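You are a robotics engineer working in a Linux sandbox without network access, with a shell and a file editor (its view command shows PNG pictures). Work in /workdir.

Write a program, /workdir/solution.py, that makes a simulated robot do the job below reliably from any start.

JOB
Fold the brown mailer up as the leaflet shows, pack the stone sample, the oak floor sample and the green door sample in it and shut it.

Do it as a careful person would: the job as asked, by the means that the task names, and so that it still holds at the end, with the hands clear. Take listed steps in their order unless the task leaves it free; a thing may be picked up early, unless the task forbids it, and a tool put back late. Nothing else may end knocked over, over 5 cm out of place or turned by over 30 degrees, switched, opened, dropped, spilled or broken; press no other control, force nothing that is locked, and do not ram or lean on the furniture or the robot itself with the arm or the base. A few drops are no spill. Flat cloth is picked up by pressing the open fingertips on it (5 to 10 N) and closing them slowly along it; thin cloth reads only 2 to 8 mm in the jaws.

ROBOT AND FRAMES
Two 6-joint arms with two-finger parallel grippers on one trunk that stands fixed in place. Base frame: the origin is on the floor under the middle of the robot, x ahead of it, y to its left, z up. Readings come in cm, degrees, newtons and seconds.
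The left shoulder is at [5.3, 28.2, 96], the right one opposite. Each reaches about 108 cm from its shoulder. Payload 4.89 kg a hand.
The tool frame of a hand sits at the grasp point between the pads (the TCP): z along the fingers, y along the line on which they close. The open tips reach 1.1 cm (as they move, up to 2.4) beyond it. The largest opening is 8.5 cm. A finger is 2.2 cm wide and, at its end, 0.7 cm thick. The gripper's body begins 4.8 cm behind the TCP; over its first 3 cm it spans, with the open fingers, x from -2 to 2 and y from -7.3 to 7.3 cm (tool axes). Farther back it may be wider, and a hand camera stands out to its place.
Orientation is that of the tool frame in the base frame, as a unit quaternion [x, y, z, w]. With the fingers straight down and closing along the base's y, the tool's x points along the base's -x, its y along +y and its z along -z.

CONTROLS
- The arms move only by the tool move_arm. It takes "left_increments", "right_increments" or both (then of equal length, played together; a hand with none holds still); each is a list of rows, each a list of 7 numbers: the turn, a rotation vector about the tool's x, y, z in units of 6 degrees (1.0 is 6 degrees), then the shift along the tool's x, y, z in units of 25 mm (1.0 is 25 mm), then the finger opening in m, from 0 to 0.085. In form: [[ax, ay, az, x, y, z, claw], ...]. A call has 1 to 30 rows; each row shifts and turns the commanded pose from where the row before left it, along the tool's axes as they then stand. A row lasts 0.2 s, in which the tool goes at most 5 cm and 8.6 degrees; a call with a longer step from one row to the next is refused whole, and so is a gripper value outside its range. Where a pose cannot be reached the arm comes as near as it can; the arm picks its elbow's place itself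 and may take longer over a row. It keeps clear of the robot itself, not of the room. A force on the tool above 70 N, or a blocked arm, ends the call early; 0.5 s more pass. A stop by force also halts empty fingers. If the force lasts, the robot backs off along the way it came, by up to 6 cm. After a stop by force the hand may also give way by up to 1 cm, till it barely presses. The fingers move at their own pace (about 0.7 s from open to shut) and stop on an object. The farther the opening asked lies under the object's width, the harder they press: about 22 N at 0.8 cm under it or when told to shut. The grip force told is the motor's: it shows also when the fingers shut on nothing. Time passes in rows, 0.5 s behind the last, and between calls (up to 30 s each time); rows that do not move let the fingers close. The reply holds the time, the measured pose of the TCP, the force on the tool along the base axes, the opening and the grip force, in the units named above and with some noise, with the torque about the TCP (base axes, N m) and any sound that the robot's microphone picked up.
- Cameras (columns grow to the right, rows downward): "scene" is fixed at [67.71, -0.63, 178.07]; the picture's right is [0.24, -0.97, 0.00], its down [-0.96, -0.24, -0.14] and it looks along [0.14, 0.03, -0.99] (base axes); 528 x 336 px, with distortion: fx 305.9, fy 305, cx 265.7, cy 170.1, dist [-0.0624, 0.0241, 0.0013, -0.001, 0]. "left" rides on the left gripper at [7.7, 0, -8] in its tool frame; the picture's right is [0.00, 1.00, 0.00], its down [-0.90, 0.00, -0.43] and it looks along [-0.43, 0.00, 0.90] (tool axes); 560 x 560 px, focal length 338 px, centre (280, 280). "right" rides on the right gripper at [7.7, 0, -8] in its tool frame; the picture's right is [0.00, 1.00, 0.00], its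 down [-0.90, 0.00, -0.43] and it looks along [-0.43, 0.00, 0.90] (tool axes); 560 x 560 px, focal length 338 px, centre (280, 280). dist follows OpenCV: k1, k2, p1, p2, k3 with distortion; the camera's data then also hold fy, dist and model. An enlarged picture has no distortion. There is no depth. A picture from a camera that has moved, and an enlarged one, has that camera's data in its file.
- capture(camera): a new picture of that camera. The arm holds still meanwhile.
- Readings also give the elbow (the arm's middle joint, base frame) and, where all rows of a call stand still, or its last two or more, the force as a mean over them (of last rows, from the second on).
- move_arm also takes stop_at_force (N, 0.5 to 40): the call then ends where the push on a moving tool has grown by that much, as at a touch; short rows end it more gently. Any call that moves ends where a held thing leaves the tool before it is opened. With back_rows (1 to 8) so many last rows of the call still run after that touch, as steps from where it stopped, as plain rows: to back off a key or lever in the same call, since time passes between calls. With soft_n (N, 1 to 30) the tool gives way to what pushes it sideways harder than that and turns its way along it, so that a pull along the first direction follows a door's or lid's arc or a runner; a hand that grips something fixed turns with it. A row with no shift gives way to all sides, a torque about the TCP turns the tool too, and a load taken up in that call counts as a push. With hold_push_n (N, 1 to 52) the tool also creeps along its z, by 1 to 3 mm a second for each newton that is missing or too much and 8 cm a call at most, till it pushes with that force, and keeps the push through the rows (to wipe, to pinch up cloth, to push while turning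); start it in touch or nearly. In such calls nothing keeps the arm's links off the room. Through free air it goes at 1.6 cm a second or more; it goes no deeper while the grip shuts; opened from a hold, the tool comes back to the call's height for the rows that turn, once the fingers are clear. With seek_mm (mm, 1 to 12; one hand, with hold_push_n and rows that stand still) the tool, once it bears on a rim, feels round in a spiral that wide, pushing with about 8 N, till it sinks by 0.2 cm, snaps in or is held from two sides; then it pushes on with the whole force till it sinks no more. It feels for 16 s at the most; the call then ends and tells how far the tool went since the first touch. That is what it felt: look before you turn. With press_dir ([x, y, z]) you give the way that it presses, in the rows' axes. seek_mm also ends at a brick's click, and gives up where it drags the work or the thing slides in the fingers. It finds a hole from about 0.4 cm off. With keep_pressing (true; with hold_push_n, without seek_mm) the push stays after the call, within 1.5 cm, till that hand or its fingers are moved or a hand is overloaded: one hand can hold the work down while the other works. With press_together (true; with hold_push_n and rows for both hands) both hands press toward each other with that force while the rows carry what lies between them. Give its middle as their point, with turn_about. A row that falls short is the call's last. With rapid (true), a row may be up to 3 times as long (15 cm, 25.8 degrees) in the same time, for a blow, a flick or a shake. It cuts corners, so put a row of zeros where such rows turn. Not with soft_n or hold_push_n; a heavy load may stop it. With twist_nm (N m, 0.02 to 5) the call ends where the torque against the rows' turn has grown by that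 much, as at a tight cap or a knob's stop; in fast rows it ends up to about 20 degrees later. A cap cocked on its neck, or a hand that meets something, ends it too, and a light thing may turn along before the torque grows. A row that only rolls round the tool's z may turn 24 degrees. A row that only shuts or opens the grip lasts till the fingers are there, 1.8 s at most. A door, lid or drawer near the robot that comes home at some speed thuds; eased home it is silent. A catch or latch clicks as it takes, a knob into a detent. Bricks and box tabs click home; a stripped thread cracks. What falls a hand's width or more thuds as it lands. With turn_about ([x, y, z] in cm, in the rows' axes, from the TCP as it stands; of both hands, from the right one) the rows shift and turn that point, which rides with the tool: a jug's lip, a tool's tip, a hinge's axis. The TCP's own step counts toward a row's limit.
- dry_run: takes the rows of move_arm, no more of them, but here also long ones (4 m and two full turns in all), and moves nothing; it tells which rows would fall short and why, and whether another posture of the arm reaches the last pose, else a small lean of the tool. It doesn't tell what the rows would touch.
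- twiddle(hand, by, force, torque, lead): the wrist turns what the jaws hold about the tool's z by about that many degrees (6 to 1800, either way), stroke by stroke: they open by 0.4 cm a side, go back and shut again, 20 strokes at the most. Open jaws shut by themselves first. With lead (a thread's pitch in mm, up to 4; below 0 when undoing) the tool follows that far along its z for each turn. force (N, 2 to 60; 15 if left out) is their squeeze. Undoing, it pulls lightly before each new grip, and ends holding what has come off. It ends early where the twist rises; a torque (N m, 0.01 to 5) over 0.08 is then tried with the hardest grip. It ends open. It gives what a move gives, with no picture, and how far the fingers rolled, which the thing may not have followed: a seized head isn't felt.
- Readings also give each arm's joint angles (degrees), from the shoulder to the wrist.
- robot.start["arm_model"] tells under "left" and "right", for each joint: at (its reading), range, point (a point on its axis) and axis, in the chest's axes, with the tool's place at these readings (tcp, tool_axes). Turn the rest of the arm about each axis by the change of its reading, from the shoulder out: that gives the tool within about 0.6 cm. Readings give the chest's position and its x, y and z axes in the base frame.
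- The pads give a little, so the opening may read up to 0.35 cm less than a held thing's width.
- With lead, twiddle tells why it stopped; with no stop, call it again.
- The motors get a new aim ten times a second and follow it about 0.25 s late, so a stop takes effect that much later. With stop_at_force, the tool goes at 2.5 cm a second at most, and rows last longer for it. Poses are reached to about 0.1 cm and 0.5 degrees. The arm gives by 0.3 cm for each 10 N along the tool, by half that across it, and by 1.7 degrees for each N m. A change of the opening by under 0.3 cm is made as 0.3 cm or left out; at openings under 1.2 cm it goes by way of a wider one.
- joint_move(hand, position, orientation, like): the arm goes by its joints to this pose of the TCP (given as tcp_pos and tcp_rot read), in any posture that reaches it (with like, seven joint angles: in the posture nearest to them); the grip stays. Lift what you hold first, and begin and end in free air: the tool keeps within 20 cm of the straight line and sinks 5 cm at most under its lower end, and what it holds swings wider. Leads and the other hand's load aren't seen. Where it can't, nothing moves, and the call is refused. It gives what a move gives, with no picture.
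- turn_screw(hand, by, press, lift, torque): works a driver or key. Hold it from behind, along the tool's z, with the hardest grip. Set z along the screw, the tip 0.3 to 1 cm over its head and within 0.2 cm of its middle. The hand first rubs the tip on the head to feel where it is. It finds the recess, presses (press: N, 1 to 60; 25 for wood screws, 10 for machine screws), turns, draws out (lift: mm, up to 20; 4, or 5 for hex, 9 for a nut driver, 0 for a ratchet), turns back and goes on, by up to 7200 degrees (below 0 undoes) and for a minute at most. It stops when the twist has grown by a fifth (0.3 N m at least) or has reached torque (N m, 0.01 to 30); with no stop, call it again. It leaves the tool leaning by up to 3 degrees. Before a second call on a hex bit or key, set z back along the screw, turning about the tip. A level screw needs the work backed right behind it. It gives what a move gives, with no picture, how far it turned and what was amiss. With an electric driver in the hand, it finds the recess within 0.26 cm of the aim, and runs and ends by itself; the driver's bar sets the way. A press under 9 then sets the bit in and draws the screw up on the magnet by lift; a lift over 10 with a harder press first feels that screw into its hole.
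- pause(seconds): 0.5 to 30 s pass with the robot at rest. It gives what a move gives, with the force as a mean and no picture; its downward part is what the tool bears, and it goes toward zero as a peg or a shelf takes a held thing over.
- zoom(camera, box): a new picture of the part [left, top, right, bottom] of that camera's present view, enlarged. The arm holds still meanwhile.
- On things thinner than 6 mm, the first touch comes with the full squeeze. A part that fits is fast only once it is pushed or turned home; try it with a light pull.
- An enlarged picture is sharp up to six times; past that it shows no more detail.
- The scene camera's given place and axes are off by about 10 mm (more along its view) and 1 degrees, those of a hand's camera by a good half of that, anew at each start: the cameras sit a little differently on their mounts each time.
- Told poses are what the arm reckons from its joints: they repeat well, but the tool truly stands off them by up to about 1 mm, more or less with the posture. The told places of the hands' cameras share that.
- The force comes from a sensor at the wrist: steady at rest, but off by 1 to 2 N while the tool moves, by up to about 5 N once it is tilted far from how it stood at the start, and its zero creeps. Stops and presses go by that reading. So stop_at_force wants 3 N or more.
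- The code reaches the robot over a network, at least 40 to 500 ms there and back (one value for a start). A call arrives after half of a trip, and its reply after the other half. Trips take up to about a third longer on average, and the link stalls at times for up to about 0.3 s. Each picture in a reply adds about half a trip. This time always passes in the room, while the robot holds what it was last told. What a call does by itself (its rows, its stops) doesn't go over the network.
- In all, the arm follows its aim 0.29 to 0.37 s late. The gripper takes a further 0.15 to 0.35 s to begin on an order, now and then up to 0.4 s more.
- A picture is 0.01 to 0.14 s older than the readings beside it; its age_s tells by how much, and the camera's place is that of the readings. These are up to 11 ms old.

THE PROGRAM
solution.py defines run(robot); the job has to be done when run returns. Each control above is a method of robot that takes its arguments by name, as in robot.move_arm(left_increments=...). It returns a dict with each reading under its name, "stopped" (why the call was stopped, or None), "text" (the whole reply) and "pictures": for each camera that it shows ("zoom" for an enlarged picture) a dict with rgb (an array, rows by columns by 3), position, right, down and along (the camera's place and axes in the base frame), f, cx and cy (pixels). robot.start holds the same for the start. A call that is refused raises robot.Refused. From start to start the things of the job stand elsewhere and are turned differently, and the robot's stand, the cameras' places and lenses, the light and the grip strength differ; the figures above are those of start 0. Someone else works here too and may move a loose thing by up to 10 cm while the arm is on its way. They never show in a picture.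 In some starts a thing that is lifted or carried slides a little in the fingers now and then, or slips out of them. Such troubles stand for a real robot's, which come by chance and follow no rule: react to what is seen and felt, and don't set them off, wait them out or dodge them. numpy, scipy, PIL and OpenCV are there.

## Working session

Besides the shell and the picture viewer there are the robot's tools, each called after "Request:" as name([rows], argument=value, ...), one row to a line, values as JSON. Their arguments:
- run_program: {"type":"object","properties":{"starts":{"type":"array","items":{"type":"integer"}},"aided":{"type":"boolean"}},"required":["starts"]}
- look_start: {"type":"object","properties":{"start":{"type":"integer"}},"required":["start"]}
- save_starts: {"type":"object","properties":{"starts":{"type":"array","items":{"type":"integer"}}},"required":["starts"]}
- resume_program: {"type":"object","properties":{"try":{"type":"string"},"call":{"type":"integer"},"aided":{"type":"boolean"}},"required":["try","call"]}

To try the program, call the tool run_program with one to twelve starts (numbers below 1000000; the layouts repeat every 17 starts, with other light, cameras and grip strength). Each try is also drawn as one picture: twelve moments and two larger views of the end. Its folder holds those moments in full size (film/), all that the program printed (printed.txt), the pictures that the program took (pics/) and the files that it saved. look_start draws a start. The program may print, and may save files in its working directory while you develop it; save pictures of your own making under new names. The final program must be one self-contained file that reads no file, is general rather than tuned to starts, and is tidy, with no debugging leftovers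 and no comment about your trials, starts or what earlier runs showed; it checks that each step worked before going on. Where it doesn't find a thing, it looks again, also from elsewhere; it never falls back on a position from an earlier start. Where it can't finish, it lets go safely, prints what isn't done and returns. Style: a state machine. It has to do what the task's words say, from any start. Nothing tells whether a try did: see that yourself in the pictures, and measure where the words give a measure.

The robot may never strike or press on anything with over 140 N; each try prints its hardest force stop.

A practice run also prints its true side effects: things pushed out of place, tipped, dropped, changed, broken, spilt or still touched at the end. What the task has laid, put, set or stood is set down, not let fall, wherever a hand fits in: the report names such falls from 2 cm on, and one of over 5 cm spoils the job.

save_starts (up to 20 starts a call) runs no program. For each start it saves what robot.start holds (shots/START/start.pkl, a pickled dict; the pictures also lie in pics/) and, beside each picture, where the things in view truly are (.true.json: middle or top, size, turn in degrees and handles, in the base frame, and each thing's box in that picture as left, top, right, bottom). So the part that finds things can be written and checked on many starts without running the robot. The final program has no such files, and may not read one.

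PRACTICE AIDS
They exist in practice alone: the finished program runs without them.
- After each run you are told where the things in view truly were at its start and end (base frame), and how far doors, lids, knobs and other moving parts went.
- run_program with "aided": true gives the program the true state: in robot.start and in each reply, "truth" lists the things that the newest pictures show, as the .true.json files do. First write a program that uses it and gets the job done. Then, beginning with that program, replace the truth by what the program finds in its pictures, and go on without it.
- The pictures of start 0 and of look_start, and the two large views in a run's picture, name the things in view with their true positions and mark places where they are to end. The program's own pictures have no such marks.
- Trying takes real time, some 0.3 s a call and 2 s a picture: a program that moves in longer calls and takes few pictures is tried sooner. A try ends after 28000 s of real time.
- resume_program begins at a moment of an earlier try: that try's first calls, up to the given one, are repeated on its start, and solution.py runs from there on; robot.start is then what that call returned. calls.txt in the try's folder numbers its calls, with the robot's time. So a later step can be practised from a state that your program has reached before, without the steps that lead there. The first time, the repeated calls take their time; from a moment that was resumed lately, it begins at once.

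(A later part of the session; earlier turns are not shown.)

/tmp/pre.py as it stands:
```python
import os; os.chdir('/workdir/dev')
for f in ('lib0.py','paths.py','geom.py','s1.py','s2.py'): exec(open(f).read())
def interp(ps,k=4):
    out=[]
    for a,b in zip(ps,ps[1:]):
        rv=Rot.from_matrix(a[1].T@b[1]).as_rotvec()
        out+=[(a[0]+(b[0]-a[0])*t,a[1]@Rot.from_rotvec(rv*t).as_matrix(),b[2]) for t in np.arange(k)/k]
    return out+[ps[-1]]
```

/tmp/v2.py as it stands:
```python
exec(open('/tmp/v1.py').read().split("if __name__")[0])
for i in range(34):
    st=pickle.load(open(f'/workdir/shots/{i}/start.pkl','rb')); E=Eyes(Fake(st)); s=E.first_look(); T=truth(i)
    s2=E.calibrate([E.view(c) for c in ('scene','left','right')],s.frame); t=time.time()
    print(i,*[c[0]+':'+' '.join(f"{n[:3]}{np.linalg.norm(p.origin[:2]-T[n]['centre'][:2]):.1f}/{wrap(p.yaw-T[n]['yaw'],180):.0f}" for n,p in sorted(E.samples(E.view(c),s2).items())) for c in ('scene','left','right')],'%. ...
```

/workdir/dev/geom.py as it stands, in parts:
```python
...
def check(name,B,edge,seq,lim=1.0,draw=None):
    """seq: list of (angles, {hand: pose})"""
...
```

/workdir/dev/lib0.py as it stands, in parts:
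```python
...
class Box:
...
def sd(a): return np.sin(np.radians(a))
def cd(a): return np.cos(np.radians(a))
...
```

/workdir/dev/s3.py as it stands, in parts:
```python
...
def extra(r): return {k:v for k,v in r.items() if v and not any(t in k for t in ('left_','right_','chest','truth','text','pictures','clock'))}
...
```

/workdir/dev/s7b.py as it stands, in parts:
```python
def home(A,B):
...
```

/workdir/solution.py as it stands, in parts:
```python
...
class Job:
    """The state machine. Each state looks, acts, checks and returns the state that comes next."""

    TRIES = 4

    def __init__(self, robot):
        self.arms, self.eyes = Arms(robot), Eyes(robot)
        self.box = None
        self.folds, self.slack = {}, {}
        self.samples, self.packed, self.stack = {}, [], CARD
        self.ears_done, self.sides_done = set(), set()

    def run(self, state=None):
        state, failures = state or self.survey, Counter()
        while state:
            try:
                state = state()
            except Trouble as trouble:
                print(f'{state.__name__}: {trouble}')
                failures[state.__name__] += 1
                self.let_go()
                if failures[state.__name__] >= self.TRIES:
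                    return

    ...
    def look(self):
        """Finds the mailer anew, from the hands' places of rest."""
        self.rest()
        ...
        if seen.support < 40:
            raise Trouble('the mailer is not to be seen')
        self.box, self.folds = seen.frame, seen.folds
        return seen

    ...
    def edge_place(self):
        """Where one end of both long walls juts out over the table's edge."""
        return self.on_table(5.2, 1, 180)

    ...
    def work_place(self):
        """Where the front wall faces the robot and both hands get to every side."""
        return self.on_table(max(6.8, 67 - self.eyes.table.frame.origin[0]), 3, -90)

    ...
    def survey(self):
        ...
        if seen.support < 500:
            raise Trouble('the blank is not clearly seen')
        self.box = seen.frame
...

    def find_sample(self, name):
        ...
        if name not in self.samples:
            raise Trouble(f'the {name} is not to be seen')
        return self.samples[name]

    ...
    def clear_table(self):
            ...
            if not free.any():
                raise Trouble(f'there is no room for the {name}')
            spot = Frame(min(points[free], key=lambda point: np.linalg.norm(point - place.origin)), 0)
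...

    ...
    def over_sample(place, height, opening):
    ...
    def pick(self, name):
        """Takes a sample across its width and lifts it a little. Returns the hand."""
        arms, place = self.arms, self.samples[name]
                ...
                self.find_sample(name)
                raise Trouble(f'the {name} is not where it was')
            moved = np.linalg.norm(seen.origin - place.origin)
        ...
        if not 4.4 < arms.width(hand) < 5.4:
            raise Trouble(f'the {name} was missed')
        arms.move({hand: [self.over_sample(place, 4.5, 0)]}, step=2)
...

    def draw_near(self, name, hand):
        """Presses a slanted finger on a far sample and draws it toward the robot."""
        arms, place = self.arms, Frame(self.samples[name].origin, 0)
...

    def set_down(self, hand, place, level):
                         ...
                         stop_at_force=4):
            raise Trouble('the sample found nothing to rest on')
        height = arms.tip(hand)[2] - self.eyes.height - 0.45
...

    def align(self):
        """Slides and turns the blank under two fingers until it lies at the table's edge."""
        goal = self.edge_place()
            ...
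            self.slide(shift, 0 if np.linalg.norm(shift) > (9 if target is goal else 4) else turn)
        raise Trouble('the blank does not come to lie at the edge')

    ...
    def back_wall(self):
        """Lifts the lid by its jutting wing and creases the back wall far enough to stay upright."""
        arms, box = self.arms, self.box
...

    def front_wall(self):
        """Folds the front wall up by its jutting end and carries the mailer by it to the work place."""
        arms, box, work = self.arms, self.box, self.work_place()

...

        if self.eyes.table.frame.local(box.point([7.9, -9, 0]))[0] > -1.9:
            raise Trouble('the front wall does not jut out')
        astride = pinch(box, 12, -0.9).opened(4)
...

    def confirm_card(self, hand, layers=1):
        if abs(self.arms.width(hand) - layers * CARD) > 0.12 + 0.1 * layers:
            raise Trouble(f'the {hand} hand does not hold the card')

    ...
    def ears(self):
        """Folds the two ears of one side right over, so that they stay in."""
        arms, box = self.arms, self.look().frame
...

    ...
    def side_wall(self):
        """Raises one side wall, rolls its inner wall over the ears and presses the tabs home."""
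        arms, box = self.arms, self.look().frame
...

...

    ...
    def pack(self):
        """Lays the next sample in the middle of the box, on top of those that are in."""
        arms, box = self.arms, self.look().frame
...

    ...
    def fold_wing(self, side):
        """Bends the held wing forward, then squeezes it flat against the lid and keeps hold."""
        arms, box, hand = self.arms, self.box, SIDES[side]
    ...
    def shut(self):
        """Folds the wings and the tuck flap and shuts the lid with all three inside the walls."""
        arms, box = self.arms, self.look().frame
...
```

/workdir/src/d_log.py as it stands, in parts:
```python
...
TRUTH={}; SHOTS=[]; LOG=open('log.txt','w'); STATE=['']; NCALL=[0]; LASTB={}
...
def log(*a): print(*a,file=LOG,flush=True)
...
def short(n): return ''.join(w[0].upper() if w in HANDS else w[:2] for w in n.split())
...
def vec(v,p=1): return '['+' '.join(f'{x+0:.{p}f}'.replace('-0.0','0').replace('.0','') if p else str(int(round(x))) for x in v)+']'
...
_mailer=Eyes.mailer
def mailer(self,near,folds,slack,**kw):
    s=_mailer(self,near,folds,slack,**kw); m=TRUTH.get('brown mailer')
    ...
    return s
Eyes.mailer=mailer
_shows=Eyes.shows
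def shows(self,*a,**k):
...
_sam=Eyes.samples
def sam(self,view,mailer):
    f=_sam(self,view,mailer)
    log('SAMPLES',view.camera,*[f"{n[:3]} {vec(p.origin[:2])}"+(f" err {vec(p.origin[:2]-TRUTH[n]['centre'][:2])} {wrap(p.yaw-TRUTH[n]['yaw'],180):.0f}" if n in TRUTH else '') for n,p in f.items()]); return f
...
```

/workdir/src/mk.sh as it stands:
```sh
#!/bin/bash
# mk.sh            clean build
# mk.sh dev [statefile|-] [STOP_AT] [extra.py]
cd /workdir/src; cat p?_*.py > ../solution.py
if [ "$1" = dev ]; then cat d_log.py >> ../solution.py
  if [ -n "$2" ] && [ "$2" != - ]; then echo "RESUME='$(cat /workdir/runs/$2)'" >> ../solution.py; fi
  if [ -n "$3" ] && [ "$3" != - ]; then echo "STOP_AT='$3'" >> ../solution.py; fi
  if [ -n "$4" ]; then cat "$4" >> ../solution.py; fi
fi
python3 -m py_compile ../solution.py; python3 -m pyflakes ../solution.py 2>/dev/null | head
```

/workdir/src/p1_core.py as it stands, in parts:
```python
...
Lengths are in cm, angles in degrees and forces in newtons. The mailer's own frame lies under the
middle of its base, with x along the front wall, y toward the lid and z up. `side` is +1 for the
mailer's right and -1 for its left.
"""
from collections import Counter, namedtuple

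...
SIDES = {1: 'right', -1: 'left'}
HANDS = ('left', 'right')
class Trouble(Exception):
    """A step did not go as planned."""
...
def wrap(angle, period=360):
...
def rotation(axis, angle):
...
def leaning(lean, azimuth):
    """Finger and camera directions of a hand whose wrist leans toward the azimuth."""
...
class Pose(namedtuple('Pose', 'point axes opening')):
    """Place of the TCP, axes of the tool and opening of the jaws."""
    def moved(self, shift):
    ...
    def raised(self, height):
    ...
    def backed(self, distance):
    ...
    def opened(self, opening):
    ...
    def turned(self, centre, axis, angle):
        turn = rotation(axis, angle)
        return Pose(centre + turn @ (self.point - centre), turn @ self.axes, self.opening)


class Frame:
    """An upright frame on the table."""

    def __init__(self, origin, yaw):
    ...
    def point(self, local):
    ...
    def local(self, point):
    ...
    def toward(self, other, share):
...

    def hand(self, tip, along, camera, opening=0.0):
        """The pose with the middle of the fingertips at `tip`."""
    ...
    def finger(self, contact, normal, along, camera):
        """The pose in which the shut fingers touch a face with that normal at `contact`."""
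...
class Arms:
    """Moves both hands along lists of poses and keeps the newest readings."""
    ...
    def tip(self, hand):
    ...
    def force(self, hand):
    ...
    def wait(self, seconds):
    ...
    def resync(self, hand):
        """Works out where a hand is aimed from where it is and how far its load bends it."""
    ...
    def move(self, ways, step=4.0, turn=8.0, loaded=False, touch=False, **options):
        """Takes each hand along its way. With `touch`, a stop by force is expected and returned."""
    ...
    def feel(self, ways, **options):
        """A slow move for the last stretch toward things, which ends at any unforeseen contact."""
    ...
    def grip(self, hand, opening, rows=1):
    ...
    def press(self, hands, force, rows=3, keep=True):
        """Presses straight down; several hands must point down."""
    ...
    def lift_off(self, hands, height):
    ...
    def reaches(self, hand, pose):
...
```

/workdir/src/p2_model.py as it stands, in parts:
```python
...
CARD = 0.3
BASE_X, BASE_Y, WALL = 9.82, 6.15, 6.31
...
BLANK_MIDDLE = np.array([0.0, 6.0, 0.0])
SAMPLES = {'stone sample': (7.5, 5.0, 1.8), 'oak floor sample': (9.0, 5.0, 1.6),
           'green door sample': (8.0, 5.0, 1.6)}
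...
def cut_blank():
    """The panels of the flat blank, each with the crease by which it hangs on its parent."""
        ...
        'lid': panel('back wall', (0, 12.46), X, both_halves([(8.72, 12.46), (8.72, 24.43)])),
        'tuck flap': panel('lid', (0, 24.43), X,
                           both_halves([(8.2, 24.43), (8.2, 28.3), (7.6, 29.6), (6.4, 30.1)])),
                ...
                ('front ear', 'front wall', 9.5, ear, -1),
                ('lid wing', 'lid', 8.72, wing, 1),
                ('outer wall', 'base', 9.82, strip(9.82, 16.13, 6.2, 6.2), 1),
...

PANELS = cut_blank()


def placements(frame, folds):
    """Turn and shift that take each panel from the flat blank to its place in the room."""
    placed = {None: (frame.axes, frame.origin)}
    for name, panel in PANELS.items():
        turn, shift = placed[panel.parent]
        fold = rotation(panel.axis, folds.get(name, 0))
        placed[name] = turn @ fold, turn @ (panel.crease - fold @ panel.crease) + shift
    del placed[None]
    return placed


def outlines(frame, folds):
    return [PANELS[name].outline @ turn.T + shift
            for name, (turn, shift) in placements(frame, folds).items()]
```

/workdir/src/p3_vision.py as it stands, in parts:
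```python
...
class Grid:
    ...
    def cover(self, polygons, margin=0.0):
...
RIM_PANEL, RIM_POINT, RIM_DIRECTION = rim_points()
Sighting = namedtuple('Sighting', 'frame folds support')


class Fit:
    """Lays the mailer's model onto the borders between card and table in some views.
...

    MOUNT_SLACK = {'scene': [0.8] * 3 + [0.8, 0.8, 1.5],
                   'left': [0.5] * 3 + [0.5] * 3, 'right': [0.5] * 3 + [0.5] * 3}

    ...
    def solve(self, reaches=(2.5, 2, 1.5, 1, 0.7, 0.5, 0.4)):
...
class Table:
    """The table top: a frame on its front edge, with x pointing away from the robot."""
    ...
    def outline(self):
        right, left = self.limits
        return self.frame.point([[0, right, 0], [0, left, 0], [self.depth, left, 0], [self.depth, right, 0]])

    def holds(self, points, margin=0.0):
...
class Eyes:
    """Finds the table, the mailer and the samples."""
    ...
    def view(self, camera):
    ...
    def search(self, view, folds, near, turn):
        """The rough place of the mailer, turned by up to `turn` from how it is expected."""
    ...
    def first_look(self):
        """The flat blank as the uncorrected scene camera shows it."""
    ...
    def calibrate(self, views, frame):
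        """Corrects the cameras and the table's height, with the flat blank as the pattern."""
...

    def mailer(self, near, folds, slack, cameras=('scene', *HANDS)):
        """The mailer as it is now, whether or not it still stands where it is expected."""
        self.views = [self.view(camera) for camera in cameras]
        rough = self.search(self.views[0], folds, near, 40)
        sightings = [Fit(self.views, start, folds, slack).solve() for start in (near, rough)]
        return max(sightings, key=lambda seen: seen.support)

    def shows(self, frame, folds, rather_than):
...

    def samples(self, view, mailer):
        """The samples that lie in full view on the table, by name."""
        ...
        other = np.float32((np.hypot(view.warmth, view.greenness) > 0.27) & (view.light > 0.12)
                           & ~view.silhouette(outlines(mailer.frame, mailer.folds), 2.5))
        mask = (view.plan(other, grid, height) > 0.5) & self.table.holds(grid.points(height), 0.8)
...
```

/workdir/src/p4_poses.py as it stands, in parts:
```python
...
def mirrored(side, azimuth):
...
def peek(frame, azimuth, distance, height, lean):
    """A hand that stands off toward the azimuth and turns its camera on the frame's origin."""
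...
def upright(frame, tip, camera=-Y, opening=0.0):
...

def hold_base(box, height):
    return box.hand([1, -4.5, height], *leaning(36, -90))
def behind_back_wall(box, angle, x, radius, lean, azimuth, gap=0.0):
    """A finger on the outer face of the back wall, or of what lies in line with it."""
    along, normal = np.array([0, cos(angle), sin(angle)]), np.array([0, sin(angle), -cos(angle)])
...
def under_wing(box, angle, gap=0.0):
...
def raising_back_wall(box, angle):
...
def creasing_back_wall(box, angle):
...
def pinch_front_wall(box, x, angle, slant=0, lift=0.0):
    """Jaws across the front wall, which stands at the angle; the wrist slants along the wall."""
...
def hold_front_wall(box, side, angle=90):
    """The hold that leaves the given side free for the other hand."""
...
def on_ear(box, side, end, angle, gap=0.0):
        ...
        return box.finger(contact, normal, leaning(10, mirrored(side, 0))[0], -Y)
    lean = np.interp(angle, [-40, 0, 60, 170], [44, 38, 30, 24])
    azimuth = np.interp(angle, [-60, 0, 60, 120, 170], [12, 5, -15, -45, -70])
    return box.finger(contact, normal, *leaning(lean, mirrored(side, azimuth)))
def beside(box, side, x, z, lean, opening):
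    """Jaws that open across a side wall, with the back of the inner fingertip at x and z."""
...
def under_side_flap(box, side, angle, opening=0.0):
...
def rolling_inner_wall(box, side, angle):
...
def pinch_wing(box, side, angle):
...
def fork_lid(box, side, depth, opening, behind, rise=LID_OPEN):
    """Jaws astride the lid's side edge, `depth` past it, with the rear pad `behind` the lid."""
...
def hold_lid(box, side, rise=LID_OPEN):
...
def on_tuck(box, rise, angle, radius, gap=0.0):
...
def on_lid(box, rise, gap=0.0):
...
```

```bash
cd /workdir; cp /tmp/pre.py dev/pre.py; cp /tmp/v1.py /tmp/v2.py dev/ 2>/dev/null
cat > dev/chk.py <<'EOF'
import types,glob
S=types.ModuleType('S'); exec(''.join(open(f).read() for f in sorted(glob.glob('/workdir/src/p?_*.py'))),S.__dict__)
exec(open('/workdir/dev/pre.py').read())
def boxes(c,yaw=-90): return Box(c,yaw),S.Frame([*c,74],yaw)
EOF
cat > /tmp/k1.py <<'EOF'
exec(open('/workdir/dev/chk.py').read())
B,F=boxes([67,3])
def on_ear(side,angle,gap,L,az):
    along=np.array([side*cd(angle),-sd(angle),0]); normal=np.array([side*sd(angle),cd(angle),0])
    c=np.array([9.5*side,6.35,2.3])+4.2*along+(.15+gap)*normal
    return F.finger(c,normal,*S.leaning(L,S.mirrored(side,az)))
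for back in (84,):
  for L,az in ((44,12),(52,12),(52,22),(58,20),(44,25)):
    a={'back':back,'lid':-18,'front':90,'bear-1':-43}
    p=on_ear(-1,-50,2.2,L,az)
    check(f'{L} {az}',B,57,[(a,{'left':q}) for q in (p.backed(14),p.backed(6),p.backed(3),p)],lim=2)
a={'back':84,'lid':-18,'front':90}
check('fold',B,57,[({**a,'bear-1':max(t,-43)},{'left':S.on_ear(F,-1,1,t)}) for t in range(-50,170,20)],lim=1.5)
EOF
python3 /tmp/k1.py | grep -v elbow
```

```text
44 12 {'l.pad-bear-1': (1.39, 3), 'l.link-wing-1': (1.01, 3), 'l.body-wing-1': (0.28, 3), 'l.link-bear-1': (0.22, 3)}
52 12 {'l.pad-bear-1': (1.22, 2), 'l.link-bear-1': (0.01, 3), 'l.link-wing-1': (1.87, 3), 'l.body-wing-1': (1.17, 3), 'l.cam-table': (1.9, 3)}
52 22 {'l.pad-bear-1': (1.67, 3), 'l.link-bear-1': (0.51, 3), 'l.body-wing-1': (1.73, 3), 'l.cam-table': (1.9, 3)}
58 20 {'l.pad-bear-1': (1.57, 2), 'l.link-bear-1': (0.5, 3), 'l.cam-table': (0.5, 3)}
44 25 {'l.pad-bear-1': (1.89, 3), 'l.link-bear-1': (0.75, 3), 'l.link-wing-1': (1.71, 3), 'l.body-wing-1': (0.97, 3)}
fold {'l.pad-bear-1': (-0.15, 1), 'l.link-bear-1': (-0.08, 3), 'l.body-wing-1': (0.59, 0), 'l.pad-outer-1': (0.69, 3), 'l.pad-top-1': (0.94, 3), 'l.pad-inner-1': (1.46, 3), 'l.pad-base': (0.99, 8)}
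```

```bash
cd /workdir
python3 - <<'EOF'
p='/workdir/src/p1_core.py'; s=open(p).read()
s=s.replace("""        return Pose(centre + turn @ (self.point - centre), turn @ self.axes, self.opening)
""","""        return Pose(centre + turn @ (self.point - centre), turn @ self.axes, self.opening)

    def carried(self, start, end):
        \"\"\"The pose that stands to the second frame as this one does to the first.\"\"\"
        return Pose(end.point(start.local(self.point)), end.axes @ start.axes.T @ self.axes, self.opening)
""")
s=s.replace("""    def hand(self, tip, along, camera, opening=0.0):""","""    def near(self, other, distance, turn):
        return (np.linalg.norm(self.origin - other.origin) < distance
                and abs(wrap(self.yaw - other.yaw)) < turn)

    def rectangle(self, near, far, right, left):
        return self.point([[near, right, 0], [far, right, 0], [far, left, 0], [near, left, 0]])

    def hand(self, tip, along, camera, opening=0.0):""")
open(p,'w').write(s)

p='/workdir/src/p3_vision.py'; s=open(p).read()
s=s.replace("""        right, left = self.limits
        return self.frame.point([[0, right, 0], [0, left, 0], [self.depth, left, 0], [self.depth, right, 0]])
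""","""        return self.frame.rectangle(0, self.depth, *self.limits)
""")
s=s.replace("""    def mailer(self, near, folds, slack, cameras=('scene', *HANDS)):
        \"\"\"The mailer as it is now, whether or not it still stands where it is expected.\"\"\"
        self.views = [self.view(camera) for camera in cameras]
        rough = self.search(self.views[0], folds, near, 40)
        sightings = [Fit(self.views, start, folds, slack).solve() for start in (near, rough)]
        return max(sightings, key=lambda seen: seen.support)
""","""    def mailer(self, near, shapes, hands):
        \"\"\"The mailer as it is now: the best fitting of its possible shapes, wherever it stands.\"\"\"
        self.views = [self.view(camera) for camera in ('scene', *hands)]
        sightings = []
        for folds in shapes:
            slack = {name: SLACK[name] for name in SLACK if name in folds}
            for start in (near, self.search(self.views[0], folds, near, 40)):
                sightings.append(Fit(self.views, start, folds, slack).solve())
        return max(sightings, key=lambda seen: seen.support)
""")
s=s.replace("""Sighting = namedtuple('Sighting', 'frame folds support')
""","""Sighting = namedtuple('Sighting', 'frame folds support')
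SLACK = {'back wall': 6, 'lid': 8, 'tuck flap': 4, **both('lid wing', 4), **both('back ear', 6)}
""")
s=s.replace("SLACK[name] for name in SLACK if name in folds}","FOLD_SLACK[name] for name in FOLD_SLACK if name in folds}").replace("\nSLACK = {","\nFOLD_SLACK = {")
s=s.replace("""    def samples(self, view, mailer):""","""    def samples(self, view, frame, folds):""").replace("outlines(mailer.frame, mailer.folds), 2.5","outlines(frame, folds), 2.5")
open(p,'w').write(s)

p='/workdir/src/p2_model.py'; s=open(p).read()
s=s.replace("""PANELS = cut_blank()

""","""PANELS = cut_blank()


def both(part, angle):
    return {f'{name} {part}': angle for name in SIDES.values()}


def side_wall_folds(side, outer, top, inner):
    return {f'{SIDES[side]} {part}': angle
            for part, angle in (('outer wall', outer), ('wall top', top), ('inner wall', inner))}


def ear_folds(side, back, front):
    return {f'{SIDES[side]} back ear': back, f'{SIDES[side]} front ear': front}


LID_FLAPS = {'tuck flap': 0, **both('lid wing', 0)}
LIFTED = {'back wall': 64}
CREASED = {'back wall': 88, 'lid': -17, **both('back ear', -43), **LID_FLAPS}

""")
open(p,'w').write(s)

p='/workdir/src/p4_poses.py'; s=open(p).read()
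s=s.replace("""    lean = np.interp(angle, [-40, 0, 60, 170], [44, 38, 30, 24])
    azimuth = np.interp(angle, [-60, 0, 60, 120, 170], [12, 5, -15, -45, -70])""","""    lean = np.interp(angle, [-45, 0, 60, 170], [49, 38, 30, 24])
    azimuth = np.interp(angle, [-45, 0, 60, 120, 170], [25, 5, -15, -45, -70])""")
s=s.replace("""def hold_base(box, height):""","""def over_sample(place, height, opening=0.0):
    \"\"\"Jaws across a sample's width, with their tips at that height when they touch its sides.\"\"\"
    return upright(place, height * Z, -X, 5).opened(opening)


def hold_base(box, height):""")
open(p,'w').write(s)

p='/workdir/src/d_log.py'; s=open(p).read()
a=s.index('def mailer(self'); b=s.index('Eyes.mailer=mailer')
s=s[:a]+'''def mailer(self,near,shapes,hands):
    s=_mailer(self,near,shapes,hands); m=TRUTH.get('brown mailer')
    SHOTS[-1]['look']=(near.origin,near.yaw,[dict(f) for f in shapes],list(hands))
    e=f"err {vec(s.frame.origin[:2]-m['centre'][:2])} {wrap(s.frame.yaw-m['yaw']):.1f}" if m else ''
    log('LOOK',STATE[0],len(hands),vec(s.frame.origin[:2]),f'{s.frame.yaw:.1f}',e,'n',s.support,*[f"{short(n)}={v:.0f}"+(f"/{TRUTH[n]['now']:.0f}" if n in TRUTH else '') for n,v in s.folds.items() if (abs(v-TRUTH[n]['now'])>6 if n in TRUTH else n in('lid','back wall'))])
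    return s
'''+s[b:]
s=s.replace("def sam(self,view,mailer):","def sam(self,view,*a):").replace("f=_sam(self,view,mailer)","f=_sam(self,view,*a)")
open(p,'w').write(s)
EOF
cat > src/p5_job.py <<'EOF'


# ----------------------------------------------------------------------------------------- the job

class Job:
    """The state machine. Each state looks, acts, checks and returns the state that comes next.

    A state that meets trouble lets go of everything and begins again.
    """

    TRIES = 5

    def __init__(self, robot):
        self.arms, self.eyes = Arms(robot), Eyes(robot)
        self.box, self.folds = None, {}
        self.samples, self.load = {}, None
        self.ears_in, self.walls_locked, self.packed = [], [], []
        self.is_shut = False

    def run(self, state=None):
        state, failures = state or self.survey, Counter()
        while state:
            try:
                state = state()
            except Trouble as trouble:
                print(f'{state.__name__}: {trouble}')
                failures[state] += 1
                self.let_go()
                if failures[state] >= self.TRIES:
                    break
        self.report()

    def report(self):
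        left = [] if len(self.walls_locked) == 2 else ['fold the mailer up']
        left += [f'pack the {name}' for name in SAMPLES if name not in self.packed]
        left += [] if self.is_shut else ['shut the mailer']
        print('Not done: ' + ', '.join(left) if left else 'The mailer is folded, packed and shut.')

    def let_go(self):
        """Puts a held sample back, opens the jaws and draws both hands away."""
        arms = self.arms
        with suppress(Trouble):
            self.put_back()
        for hand in HANDS:
            with suppress(Trouble):
                arms.resync(hand)
                if arms.width(hand) > CARD / 2:
                    arms.grip(hand, min(arms.width(hand) + 2.5, 8.5), rows=4)
                if arms.tip(hand)[2] < self.eyes.height + 28:
                    clear = arms.aim[hand].backed(9)
                    arms.move({hand: [clear, clear.raised(max(0, self.eyes.height + 28 - clear.point[2]))]},
                              step=2.5, loaded=True)
        if self.eyes.table:
            with suppress(Trouble):
                self.rest(*HANDS)

    # -- places

    def on_table(self, x, y, yaw=0):
        table = self.eyes.table.frame
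        return Frame(table.point([x, y, 0]), table.yaw + yaw)

    def edge_place(self):
        """Where one end of both long walls juts out over the table's edge."""
        return self.on_table(5.2, 1, 180)

    def turning_place(self, yaw):
        return Frame(self.on_table(11, -5).origin - rotation(Z, yaw) @ BLANK_MIDDLE, yaw)

    def work_place(self):
        """Where the front wall faces the robot and both hands get to every side."""
        return self.on_table(max(6.8, 67 - self.eyes.table.frame.origin[0]), 3, -90)

    def rest(self, *hands):
        """Takes the hands out of the way, to where their cameras see the mailer from the sides."""
        middle = Frame(self.on_table(8, 0).origin, 0)
        poses = {hand: peek(middle, 108 if hand == 'left' else -108, 32.5, 36, 32) for hand in hands}
        ways = {hand: [pose] for hand, pose in poses.items()
                if np.linalg.norm(self.arms.pose(hand).point - pose.point) > 1}
        if ways:
            self.arms.move(ways, step=5, turn=8.5)

    # -- looking

    def look(self, *other_shapes, hands=HANDS):
        """Finds the mailer anew, in the shape that it should have or in one of the others."""
        self.rest(*hands)
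        seen = self.eyes.mailer(self.box, (self.folds, *other_shapes), hands)
        if seen.support < 40:
            raise Trouble('the mailer is not to be seen')
        self.box, self.folds = seen.frame, seen.folds
        return self.box

    def confirm_place(self, *free_hands):
        """Makes sure that the mailer did not move while a hand was on its way to hold it."""
        expected, folds = self.box, self.folds
        self.views = None
        seen = self.eyes.mailer(expected, [folds], free_hands)
        if not seen.frame.near(expected, 0.9, 3.5):
            self.box = seen.frame
            raise Trouble('the mailer has moved')

    def still_shows(self, folds):
        """Whether the last look found card where it would be only if those folds applied."""
        return self.eyes.shows(self.box, {**self.folds, **folds}, self.folds) > 0.5

    def spot_samples(self, camera):
        seen = self.eyes.samples(self.eyes.view(camera), self.box, self.folds)
        return {name: place for name, place in seen.items() if name not in self.packed}

    def find_sample(self, name):
        """Looks from above, then with the hands' cameras from one place after another."""
        self.rest(*HANDS)
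        seen = self.spot_samples('scene')
        for x, y in ((8, 36), (8, -36), (22, 28), (22, -28), (-4, 44), (-4, -44), (6, 12), (6, -12)):
            if name in seen:
                break
            hand = 'left' if y > 0 else 'right'
            self.arms.move({hand: [self.on_table(x, y).hand(38 * Z, *leaning(10, 180), 8.5)]})
            seen.update(self.spot_samples(hand))
            self.rest(hand)
        self.samples.update(seen)
        if name not in seen:
            raise Trouble(f'the {name} is not to be seen')
        return seen[name]

    # -- handling samples

    def pick(self, name):
        """Takes a sample across its width and lifts it a little. Returns the hand."""
        arms, place = self.arms, self.find_sample(name)
        hand = 'left' if place.origin[1] > 0 else 'right'
        for _ in range(3):
            if arms.reaches(hand, over_sample(place, 13)):
                break
            place = self.draw_near(name, hand)
        arms.move({hand: [over_sample(place, height, 8.5) for height in (26, 11)]})
        place = self.sight(name, hand, place, 3)
        arms.move({hand: [over_sample(place, 3.4, 7.8)]}, step=3)
        arms.feel({hand: [over_sample(place, 0.45, 7.8)]})
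        arms.grip(hand, 0)
        if abs(arms.width(hand) - SAMPLES[name][1]) > 0.4:
            raise Trouble(f'the {name} was missed')
        self.load = name, hand
        arms.move({hand: [over_sample(place, 3.2)]}, step=2)
        return hand

    def sight(self, name, hand, place, tolerance):
        """The place of a sample as the hand above it sees it."""
        seen = self.spot_samples(hand).get(name)
        if seen is None or np.linalg.norm(seen.origin - place.origin) > tolerance:
            raise Trouble(f'the {name} is not where it was')
        self.samples[name] = Frame(seen.origin, place.yaw + wrap(seen.yaw - place.yaw, 180))
        return self.samples[name]

    def draw_near(self, name, hand):
        """Presses a slanted finger on a far sample and draws it toward the robot."""
        arms, place = self.arms, Frame(self.samples[name].origin, 0)
        top = place.hand(SAMPLES[name][2] * Z + [0.6, 0, 0.9], *leaning(33, 180))
        arms.move({hand: [top.raised(24).moved(-10 * X), top.raised(3)]}, step=3)
        arms.feel({hand: [top]})
        arms.press([hand], 6)
        arms.move({hand: [arms.aim[hand].moved(min(86 - place.origin[0], -5) * X)]}, step=1.2, loaded=True)
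        arms.lift_off([hand], 24)
        return self.find_sample(name)

    def set_down(self, place, level):
        """Lowers the held sample until it bears, and lets go. Returns the height of its underside."""
        arms, (_, hand) = self.arms, self.load
        arms.feel({hand: [over_sample(place, level + 2)]})
        if not arms.move({hand: [over_sample(place, 0)]}, step=0.3, touch=True, stop_at_force=4):
            raise Trouble('the sample found nothing to rest on')
        height = arms.tip(hand)[2] - self.eyes.height
        arms.move({hand: [arms.pose(hand).opened(6.6)] * 3})
        self.load = None
        arms.move({hand: [arms.aim[hand].raised(14 - height)]})
        return height - 0.45

    def put_back(self):
        if self.load and self.arms.width(self.load[1]) > 1:
            name, hand = self.load
            place, height = self.samples[name], max(3.2, self.arms.tip(hand)[2] - self.eyes.height + 3)
            self.arms.resync(hand)
            self.arms.move({hand: [self.arms.aim[hand].raised(max(0, 10 - height) + 3),
                                   over_sample(place, max(10, height))]}, step=2.5, loaded=True)
            self.set_down(place, 0)
        self.load = None

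    # -- states

    def survey(self):
        """Finds the table and the blank, and corrects the cameras by looking at it from all round."""
        arms, eyes = self.arms, self.eyes
        arms.move({hand: [arms.pose(hand).raised(6).opened(0)] for hand in HANDS})
        self.box = eyes.first_look().frame
        x, y, _ = eyes.table.frame.local(self.box.point(BLANK_MIDDLE))
        middle, views = self.on_table(min(x, 14), np.clip(y, -6, 6)), []
        for left, right in ((170, -65), (65, -170)):
            arms.move({'left': [peek(middle, left, 14, 30, 5)], 'right': [peek(middle, right, 14, 30, 5)]})
            views += [eyes.view(hand) for hand in HANDS]
        self.rest(*HANDS)
        views += [eyes.view(camera) for camera in ('scene', *HANDS)]
        seen = eyes.calibrate(views, self.box)
        if seen.support < 500:
            raise Trouble('the blank is not clearly seen')
        self.box = seen.frame
        return self.clear_table

    def working_area(self):
        """Outlines of all the places where the mailer and the hands will pass close over the table."""
        edge, work = self.edge_place(), self.work_place()
        first, turn = self.turning_place(self.box.yaw), wrap(edge.yaw - self.box.yaw)
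        polygons = [work.rectangle(-27, 27, -7, 7), work.rectangle(-20, 20, -12, 24)]
        for share in np.linspace(0, 1, 15):
            for frame in (self.box.toward(first, share), self.turning_place(self.box.yaw + share * turn),
                          self.turning_place(edge.yaw).toward(edge, share)):
                polygons += outlines(frame, {})
            polygons += outlines(edge.toward(work, share), CREASED)
        return polygons

    def free_spot(self, name, area):
        """The nearest place for a sample that is clear of the area and of the other samples."""
        grid, origin = Table.GRID, self.samples[name].origin
        points = grid.points(self.eyes.height)
        free = (~grid.cover(area, 8.5) & self.eyes.table.holds(points, 8) & (points[..., 0] < 86)
                & (points[..., 1] * origin[1] > 0) & (np.abs(points[..., 1]) < 52))
        for other in self.samples.keys() - {name}:
            free &= np.linalg.norm(points - self.samples[other].origin, axis=-1) > 13.5
        if not free.any():
            raise Trouble(f'there is no room for the {name}')
        return Frame(min(points[free], key=lambda point: np.linalg.norm(point - origin)), 0)

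    def clear_table(self):
        """Sets aside a sample that lies in the mailer's way, until none does."""
        self.look()
        self.samples = {}
        for name in SAMPLES:
            if name not in self.samples:
                self.find_sample(name)
        area = self.working_area()
        taken = Table.GRID.cover(area, 2)
        for name, (length, width, _) in SAMPLES.items():
            outline = self.samples[name].rectangle(-length / 2, length / 2, -width / 2, width / 2)
            if (taken & Table.GRID.cover([outline])).any():
                spot = self.free_spot(name, area)
                hand = self.pick(name)
                self.arms.move({hand: [over_sample(spot, 3.2)]}, step=3)
                self.set_down(spot, 0)
                return self.clear_table
        return self.align

    def align(self):
        """Slides and turns the blank under two fingers until it lies at the table's edge."""
        goal = self.edge_place()
        for _ in range(10):
            box = self.look()
            if self.at_edge():
                return self.back_wall
            turn = wrap(goal.yaw - box.yaw)
            target = goal if abs(turn) < 20 else self.turning_place(box.yaw)
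            shift = target.point(BLANK_MIDDLE) - box.point(BLANK_MIDDLE)
            self.slide(shift, 0 if np.linalg.norm(shift) > (9 if target is goal else 4) else turn)
        raise Trouble('the blank does not come to lie at the edge')

    def at_edge(self, leeway=1.0):
        goal = self.edge_place()
        return goal.near(self.box, 2.5 * leeway, 3.5 * leeway) and abs(goal.local(self.box.origin)[0]) < 0.45 * leeway

    def slide(self, shift, turn):
        arms, middle = self.arms, self.box.point(BLANK_MIDDLE)
        sweep = np.clip(1.25 * turn + 2 * np.sign(turn), -60, 60)
        ahead, aside = (0, 11) if turn else (-4.5, 9.8)
        ahead = max(ahead, 3 - self.eyes.table.frame.local(middle + shift)[0])

        def fingers(shares, height):
            frames = [Frame(middle + 1.05 * share * shift, sweep * (share - 0.5)) for share in shares]
            return {hand: [upright(frame, [ahead, side * aside, height], -X) for frame in frames]
                    for hand, side in (('left', 1), ('right', -1))}

        arms.move(fingers([0], 18), step=5)
        arms.move(fingers([0], 3))
        arms.feel(fingers([0], 0.7))
        arms.press(HANDS, 18)
        arms.move(fingers(np.linspace(0, 1, 7)[1:], 0.7), step=1.2, loaded=True, hold_push_n=18)
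        arms.lift_off(HANDS, 12)
        yaw = self.box.yaw + sweep / 1.25
        self.box = Frame(middle + shift - rotation(Z, yaw) @ BLANK_MIDDLE, yaw)

    def back_wall(self):
        """Lifts the lid by its jutting wing and creases the back wall far enough to stay upright."""
        arms, box = self.arms, self.look({}, LIFTED, CREASED)
        flat = self.folds.get('back wall', 0) < 40
        if flat and not self.at_edge(1.5):
            self.folds = {}
            return self.align
        arms.move({'left': [hold_base(box, 14), hold_base(box, 3)]})
        arms.feel({'left': [hold_base(box, 0.7)]})
        arms.press(['left'], 35)
        self.confirm_place('right')
        if flat:
            below = box.hand([15, 24.5, -2], *leaning(40, 65))
            arms.move({'right': [below.raised(14), below.raised(7)]})
            arms.feel({'right': [below]})
            arms.feel({'right': [under_wing(box, 0, 0.8)]})
            arms.move({'right': [under_wing(box, angle) for angle in range(0, 136, 15)]}, step=2)
            arms.wait(1.5)
            arms.move({'right': [under_wing(box, angle) for angle in (110, 85, 60, 42)]}, step=3)
        else:
            arms.move({'right': [under_wing(box, 42).backed(14), under_wing(box, 42)]})
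        arms.move({'right': [behind_back_wall(box, 45, 7.9, 9, 62, 62), raising_back_wall(box, 55)]}, step=2)
        arms.move({'right': [raising_back_wall(box, angle) for angle in (60, 75, 90, 105, 120, 132)]}, step=1.5)
        for angle in (135, 145, 155, 163, 170, 176):
            arms.move({'right': [creasing_back_wall(box, angle)]}, step=0.8, turn=5, loaded=True)
            if np.linalg.norm(arms.force('right')) > 40:
                break
        arms.wait(4)
        arms.move({'right': [creasing_back_wall(box, angle) for angle in (160, 140, 120)]
                   + [raising_back_wall(box, angle) for angle in (100, 85, 70)]}, step=1, loaded=True)
        arms.move({'right': [box.hand([5, 21, 10], *leaning(25, 75)), box.hand([5, 26, 26], *leaning(25, 75))]})
        arms.lift_off(['left'], 9)
        arms.move({'left': [box.hand([2, -16, 24], *leaning(30, -90))]})
        self.folds = CREASED
        self.look({}, LIFTED)
        if self.folds.get('back wall', 0) < 80:
            raise Trouble('the back wall does not stay up')
        return self.front_wall

    def front_wall(self):
        """Folds the front wall up by its jutting end and carries the mailer by it to the work place."""
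        arms, box, work = self.arms, self.look(), self.work_place()

        def pinch(frame, angle, lift=0.2):
            return pinch_front_wall(frame, 7.9, angle, 22, lift)

        if self.eyes.table.frame.local(box.point([7.9, -9, 0]))[0] > -1.7:
            raise Trouble('the front wall does not jut out')
        astride = pinch(box, 12, -0.9).opened(4)
        arms.move({'left': [box.hand([6, -16, 14], *leaning(45, -75), 4), astride.backed(5.5).raised(9),
                            astride.backed(5.5)]})
        arms.feel({'left': [astride]})
        arms.move({'left': [pinch(box, 12, 0.1)]})
        arms.wait(0.6)
        self.confirm_card('left')
        self.confirm_place('right')
        arms.move({'left': [pinch(box, angle) for angle in (25, 40, 55, 70, 90)]}, turn=6)
        self.carry('left', work)
        arms.move({'left': [pinch(work, 110)] * 8})
        loose = pinch(work, 62, 0.1)
        arms.move({'left': [pinch(work, 90, 0.1), loose] + [loose.opened(4)] * 4 + [loose.opened(4).backed(9)]})
        self.folds = {**self.folds, 'front wall': 58}
        return self.ears

    def carry(self, hand, goal):
        """Slides the mailer over the table by the wall that the hand holds."""
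        hold, start = self.arms.aim[hand], self.box
        self.arms.move({hand: [hold.carried(start, start.toward(goal, share))
                               for share in np.linspace(0, 1, 10)[1:]]}, step=2, turn=6)
        self.box = goal

    def confirm_card(self, hand, layers=1):
        if abs(self.arms.width(hand) - layers * CARD) > 0.08 + 0.08 * layers:
            raise Trouble(f'the {hand} hand does not hold the card')

    def take_front_wall(self, side):
        """The hand of the other side holds the front wall upright, with the mailer at the work place."""
        arms, hand, work = self.arms, SIDES[-side], self.work_place()
        astride = hold_front_wall(self.box, side, self.folds['front wall']).opened(5)
        arms.move({hand: [astride.backed(11), astride.backed(4.5)]})
        arms.feel({hand: [astride]})
        arms.grip(hand, 0)
        self.confirm_card(hand)
        arms.move({hand: [hold_front_wall(self.box, side)]}, turn=6)
        self.confirm_place(SIDES[side])
        if not self.box.near(work, 2.5, 6):
            self.carry(hand, work)
        return self.box

    def leave_front_wall(self, side, angle):
        hold = hold_front_wall(self.box, side, angle)
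        self.arms.move({SIDES[-side]: [hold] + [hold.opened(3.5)] * 4 + [hold.opened(3.5).backed(12)]})

    def ears(self):
        """Folds the two ears of one side right over, so that they stay in."""
        side = next(side for side in SIDES if side not in self.ears_in)
        arms, hand = self.arms, SIDES[side]
        self.look()
        box = self.take_front_wall(side)
        for end, first, last in ((1, -50, 166), (-1, 0, 172)):
            ready, clear = on_ear(box, side, end, first, 2.2), on_ear(box, side, end, 90, 1)
            arms.move({hand: [ready.backed(14), ready.backed(6)]})
            arms.feel({hand: [ready]})
            arms.move({hand: [on_ear(box, side, end, angle) for angle in np.linspace(first, last, 9)]},
                      step=1.5)
            arms.wait(2)
            arms.move({hand: [on_ear(box, side, end, 140), on_ear(box, side, end, 110), clear,
                              clear.backed(10)]}, step=3)
        self.rest(hand)
        self.leave_front_wall(side, 65)
        self.folds = {**self.folds, **ear_folds(side, 92, 97)}
        self.look()
        if self.still_shows(ear_folds(side, -43, 97)) or self.still_shows(ear_folds(side, 92, 0)):
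            raise Trouble(f'a {hand} ear has not stayed in')
        self.ears_in.append(side)
        return self.side_wall if len(self.ears_in) == 2 else self.ears

    def right_back_wall(self, side):
        """Pulls the back wall upright by its ear, whose corner would else stand in the side wall's way."""
        arms, box, hand = self.arms, self.box, SIDES[side]
        astride = upright(box, [9.4 * side, 2.9, 3.8], opening=3.5)
        arms.move({hand: [astride.moved(14 * Z + 5 * side * box.axes[:, 0]), astride.raised(4)]})
        arms.feel({hand: [astride]})
        arms.grip(hand, 0)
        self.confirm_card(hand)
        pulled = astride.turned(box.point([0, BASE_Y, 0]), box.axes[:, 0],
                                np.clip(91 - self.folds['back wall'], 3, 14))
        arms.move({hand: [pulled.opened(0)] * 4 + [pulled] * 4 + [pulled.raised(5)]}, step=1, turn=3)

    def side_wall(self):
        """Raises one side wall, rolls its inner wall over the ears and presses the tabs home."""
        side = next(side for side in SIDES if side not in self.walls_locked)
        arms, hand, holder = self.arms, SIDES[side], SIDES[-side]
        self.look()
        box = self.take_front_wall(side)
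        if not self.walls_locked:
            self.right_back_wall(side)

        def tipped(angle):
            return hold_front_wall(box, side).turned(box.point([-side * BASE_X, 0, 0]), box.axes[:, 1],
                                                     -side * angle)

        outside = beside(box, side, 26, 3.5, 40, 0)
        arms.move({hand: [outside.raised(12), outside], holder: [tipped(0), tipped(12)]})
        arms.move({hand: [under_side_flap(box, side, 22)]}, step=2)
        arms.move({hand: [under_side_flap(box, side, angle) for angle in (35, 50, 60)],
                   holder: [tipped(6), tipped(0)]}, step=2)
        arms.move({hand: [under_side_flap(box, side, angle, 5) for angle in (60, 60, 70, 80, 90)]}, step=2)
        arms.move({hand: [rolling_inner_wall(box, side, angle) for angle in range(15, 91, 15)]}, step=1)
        arms.move({hand: [beside(box, side, 5, 3.2, 0, 5)]}, step=1)
        for opening, x in ((3.5, 8.5), (2, 9.2), (0, 9.48)):
            arms.move({hand: [upright(box, [side * x, 0, 2.6], opening=opening)] * 3}, step=1)
        self.confirm_card(hand, 3)
        above = upright(box, [side * 9.48, 0, WALL + 1])
        arms.move({hand: [upright(box, [side * 9.48, 0, 2.6], opening=4)] * 4 + [above.raised(2).opened(4)]})
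        arms.grip(hand, 0)
        arms.move({hand: [above]}, step=1)
        arms.press([hand], 26, rows=7, keep=False)
        arms.lift_off([hand], 6)
        arms.move({hand: [upright(box, [side * 20, -4, 18])]})
        self.rest(hand)
        self.leave_front_wall(side, 90)
        self.folds = {**self.folds, **side_wall_folds(side, 90, 90, 90), **ear_folds(side, 90, 90),
                      'front wall': 90, 'back wall': 90}
        self.look()
        if self.still_shows(side_wall_folds(side, 49, 35, 58)):
            raise Trouble(f'the {hand} wall has sprung open')
        self.walls_locked.append(side)
        return self.pack if len(self.walls_locked) == 2 else self.side_wall

    def settle(self):
        """Finds the folded mailer and brings it back to the work place if it has left it."""
        if not self.look().near(self.work_place(), 3.5, 9):
            self.take_front_wall(1)
            self.leave_front_wall(1, 90)
            self.look()
        return self.box

    def pack(self):
        """Lays the next sample in the middle of the box, on top of those that are in."""
        arms, box = self.arms, self.settle()
        name = next(name for name in SAMPLES if name not in self.packed)
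        hand = self.pick(name)
        side = 1 if hand == 'right' else -1

        def across(x, height):
            return over_sample(Frame(box.point([x * side, 0.3, 0]), box.yaw + 90), height)

        arms.move({hand: [across(23, 3.2), across(17, 3.2), across(16, 8.6), across(0, 8.6)]}, step=3)
        self.confirm_place(SIDES[-side])
        self.set_down(Frame(box.point([0, 0.3, 0]), box.yaw + 90),
                      CARD + sum(SAMPLES[below][2] for below in self.packed))
        arms.move({hand: [upright(box, [18 * side, -5, 18], opening=5)]})
        self.packed.append(name)
        return self.shut if len(self.packed) == len(SAMPLES) else self.pack

    FORK = ((0, 4.1, 0.6), (2, 4.1, 0.5), (2.6, 3, 0.3), (3, 1.6, 0.1))

    def fold_wing(self, side):
        """Bends the held wing forward, then squeezes it flat against the lid and keeps hold."""
        arms, box, hand = self.arms, self.box, SIDES[side]
        arms.move({hand: [pinch_wing(box, side, angle) for angle in range(20, 121, 20)]}, turn=7)
        arms.wait(1)
        loose = pinch_wing(box, side, 62)
        arms.move({hand: [pinch_wing(box, side, 100), pinch_wing(box, side, 80), loose] + [loose.opened(4)] * 3
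                   + [loose.opened(4).backed(6.3), pinch_wing(box, side, 30).opened(4.1).backed(7.8),
                      fork_lid(box, side, -5.5, 4.1, 0.6)]})
        arms.move({hand: [fork_lid(box, side, *self.FORK[0])]}, step=1.5)
        arms.move({hand: [fork_lid(box, side, *stage) for stage in self.FORK[1:]]}, step=0.7)
        arms.move({hand: [hold_lid(box, side)]})
        arms.wait(1.5)
        self.confirm_card(hand, 2.5)

    def shut(self):
        """Folds the wings and the tuck flap and shuts the lid with all three inside the walls."""
        arms, box = self.arms, self.settle()
        wings = {hand: pinch_wing(box, side, 0) for side, hand in SIDES.items()}
        arms.move({hand: [pose.opened(8.5).backed(9).raised(4), pose.opened(8.5).backed(7), pose.opened(8.5)]
                   for hand, pose in wings.items()})
        arms.move({hand: [pose] for hand, pose in wings.items()})
        for hand in HANDS:
            self.confirm_card(hand)
        self.confirm_place()
        self.fold_wing(-1)
        self.fold_wing(1)
        clear = fork_lid(box, 1, -4, 4.1, 0.6)
        arms.move({'right': [fork_lid(box, 1, *stage) for stage in self.FORK[:0:-1]] + [clear]}, step=1.5)
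        arms.move({'right': [upright(box, [20, -2, 26])]})
        arms.move({'left': [hold_lid(box, -1, rise) for rise in range(100, 44, -11)]}, step=1.5)
        arms.move({'right': [on_tuck(box, 45, 0, 4.3, 3).raised(4), on_tuck(box, 45, 0, 4.3, 2)]})
        stages = ((45, 0, 4.3), (45, 25, 4.3), (45, 50, 4.3), (44, 70, 4.3), (42, 92, 4.3), (38, 118, 4.1),
                  (32, 121, 3.9), (27, 122, 3.7), (21, 119, 3.1))
        for part in (stages[:6], stages[6:]):
            arms.move({'right': [on_tuck(box, *stage) for stage in part],
                       'left': [hold_lid(box, -1, stage[0]) for stage in part]}, step=1.2)
        away = on_tuck(box, *stages[-1], 2)
        arms.move({'right': [away, away.raised(5), on_lid(box, 21, 1.5), on_lid(box, 21)]}, step=2)
        arms.move({'left': [fork_lid(box, -1, 3, 1.4, 0.6, 21)] * 3 + [fork_lid(box, -1, -4, 1.4, 0.6, 21)]},
                  step=1.5)
        arms.move({'right': [on_lid(box, rise) for rise in (12, 4, 0)]}, step=0.7)
        arms.press(['right'], 12, rows=5, keep=False)
        arms.lift_off(['right'], 10)
        arms.move({'left': [fork_lid(box, -1, -8, 1.4, 0.6, 21).raised(10)]})
        self.folds = {**self.folds, 'back wall': 90, 'lid': 91, 'tuck flap': 89, **both('lid wing', 100)}
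        self.look()
        if self.still_shows({'lid': 55, 'tuck flap': 50}):
            raise Trouble('the lid has sprung open')
        self.is_shut = True
        return None


def run(robot):
    Job(robot).run()
EOF
sed -i 's/^from collections import Counter, namedtuple$/from collections import Counter, namedtuple\nfrom contextlib import suppress/' src/p1_core.py
sed -i '/self.views = None/d' src/p5_job.py
src/mk.sh dev
```

```text
(no output)
```

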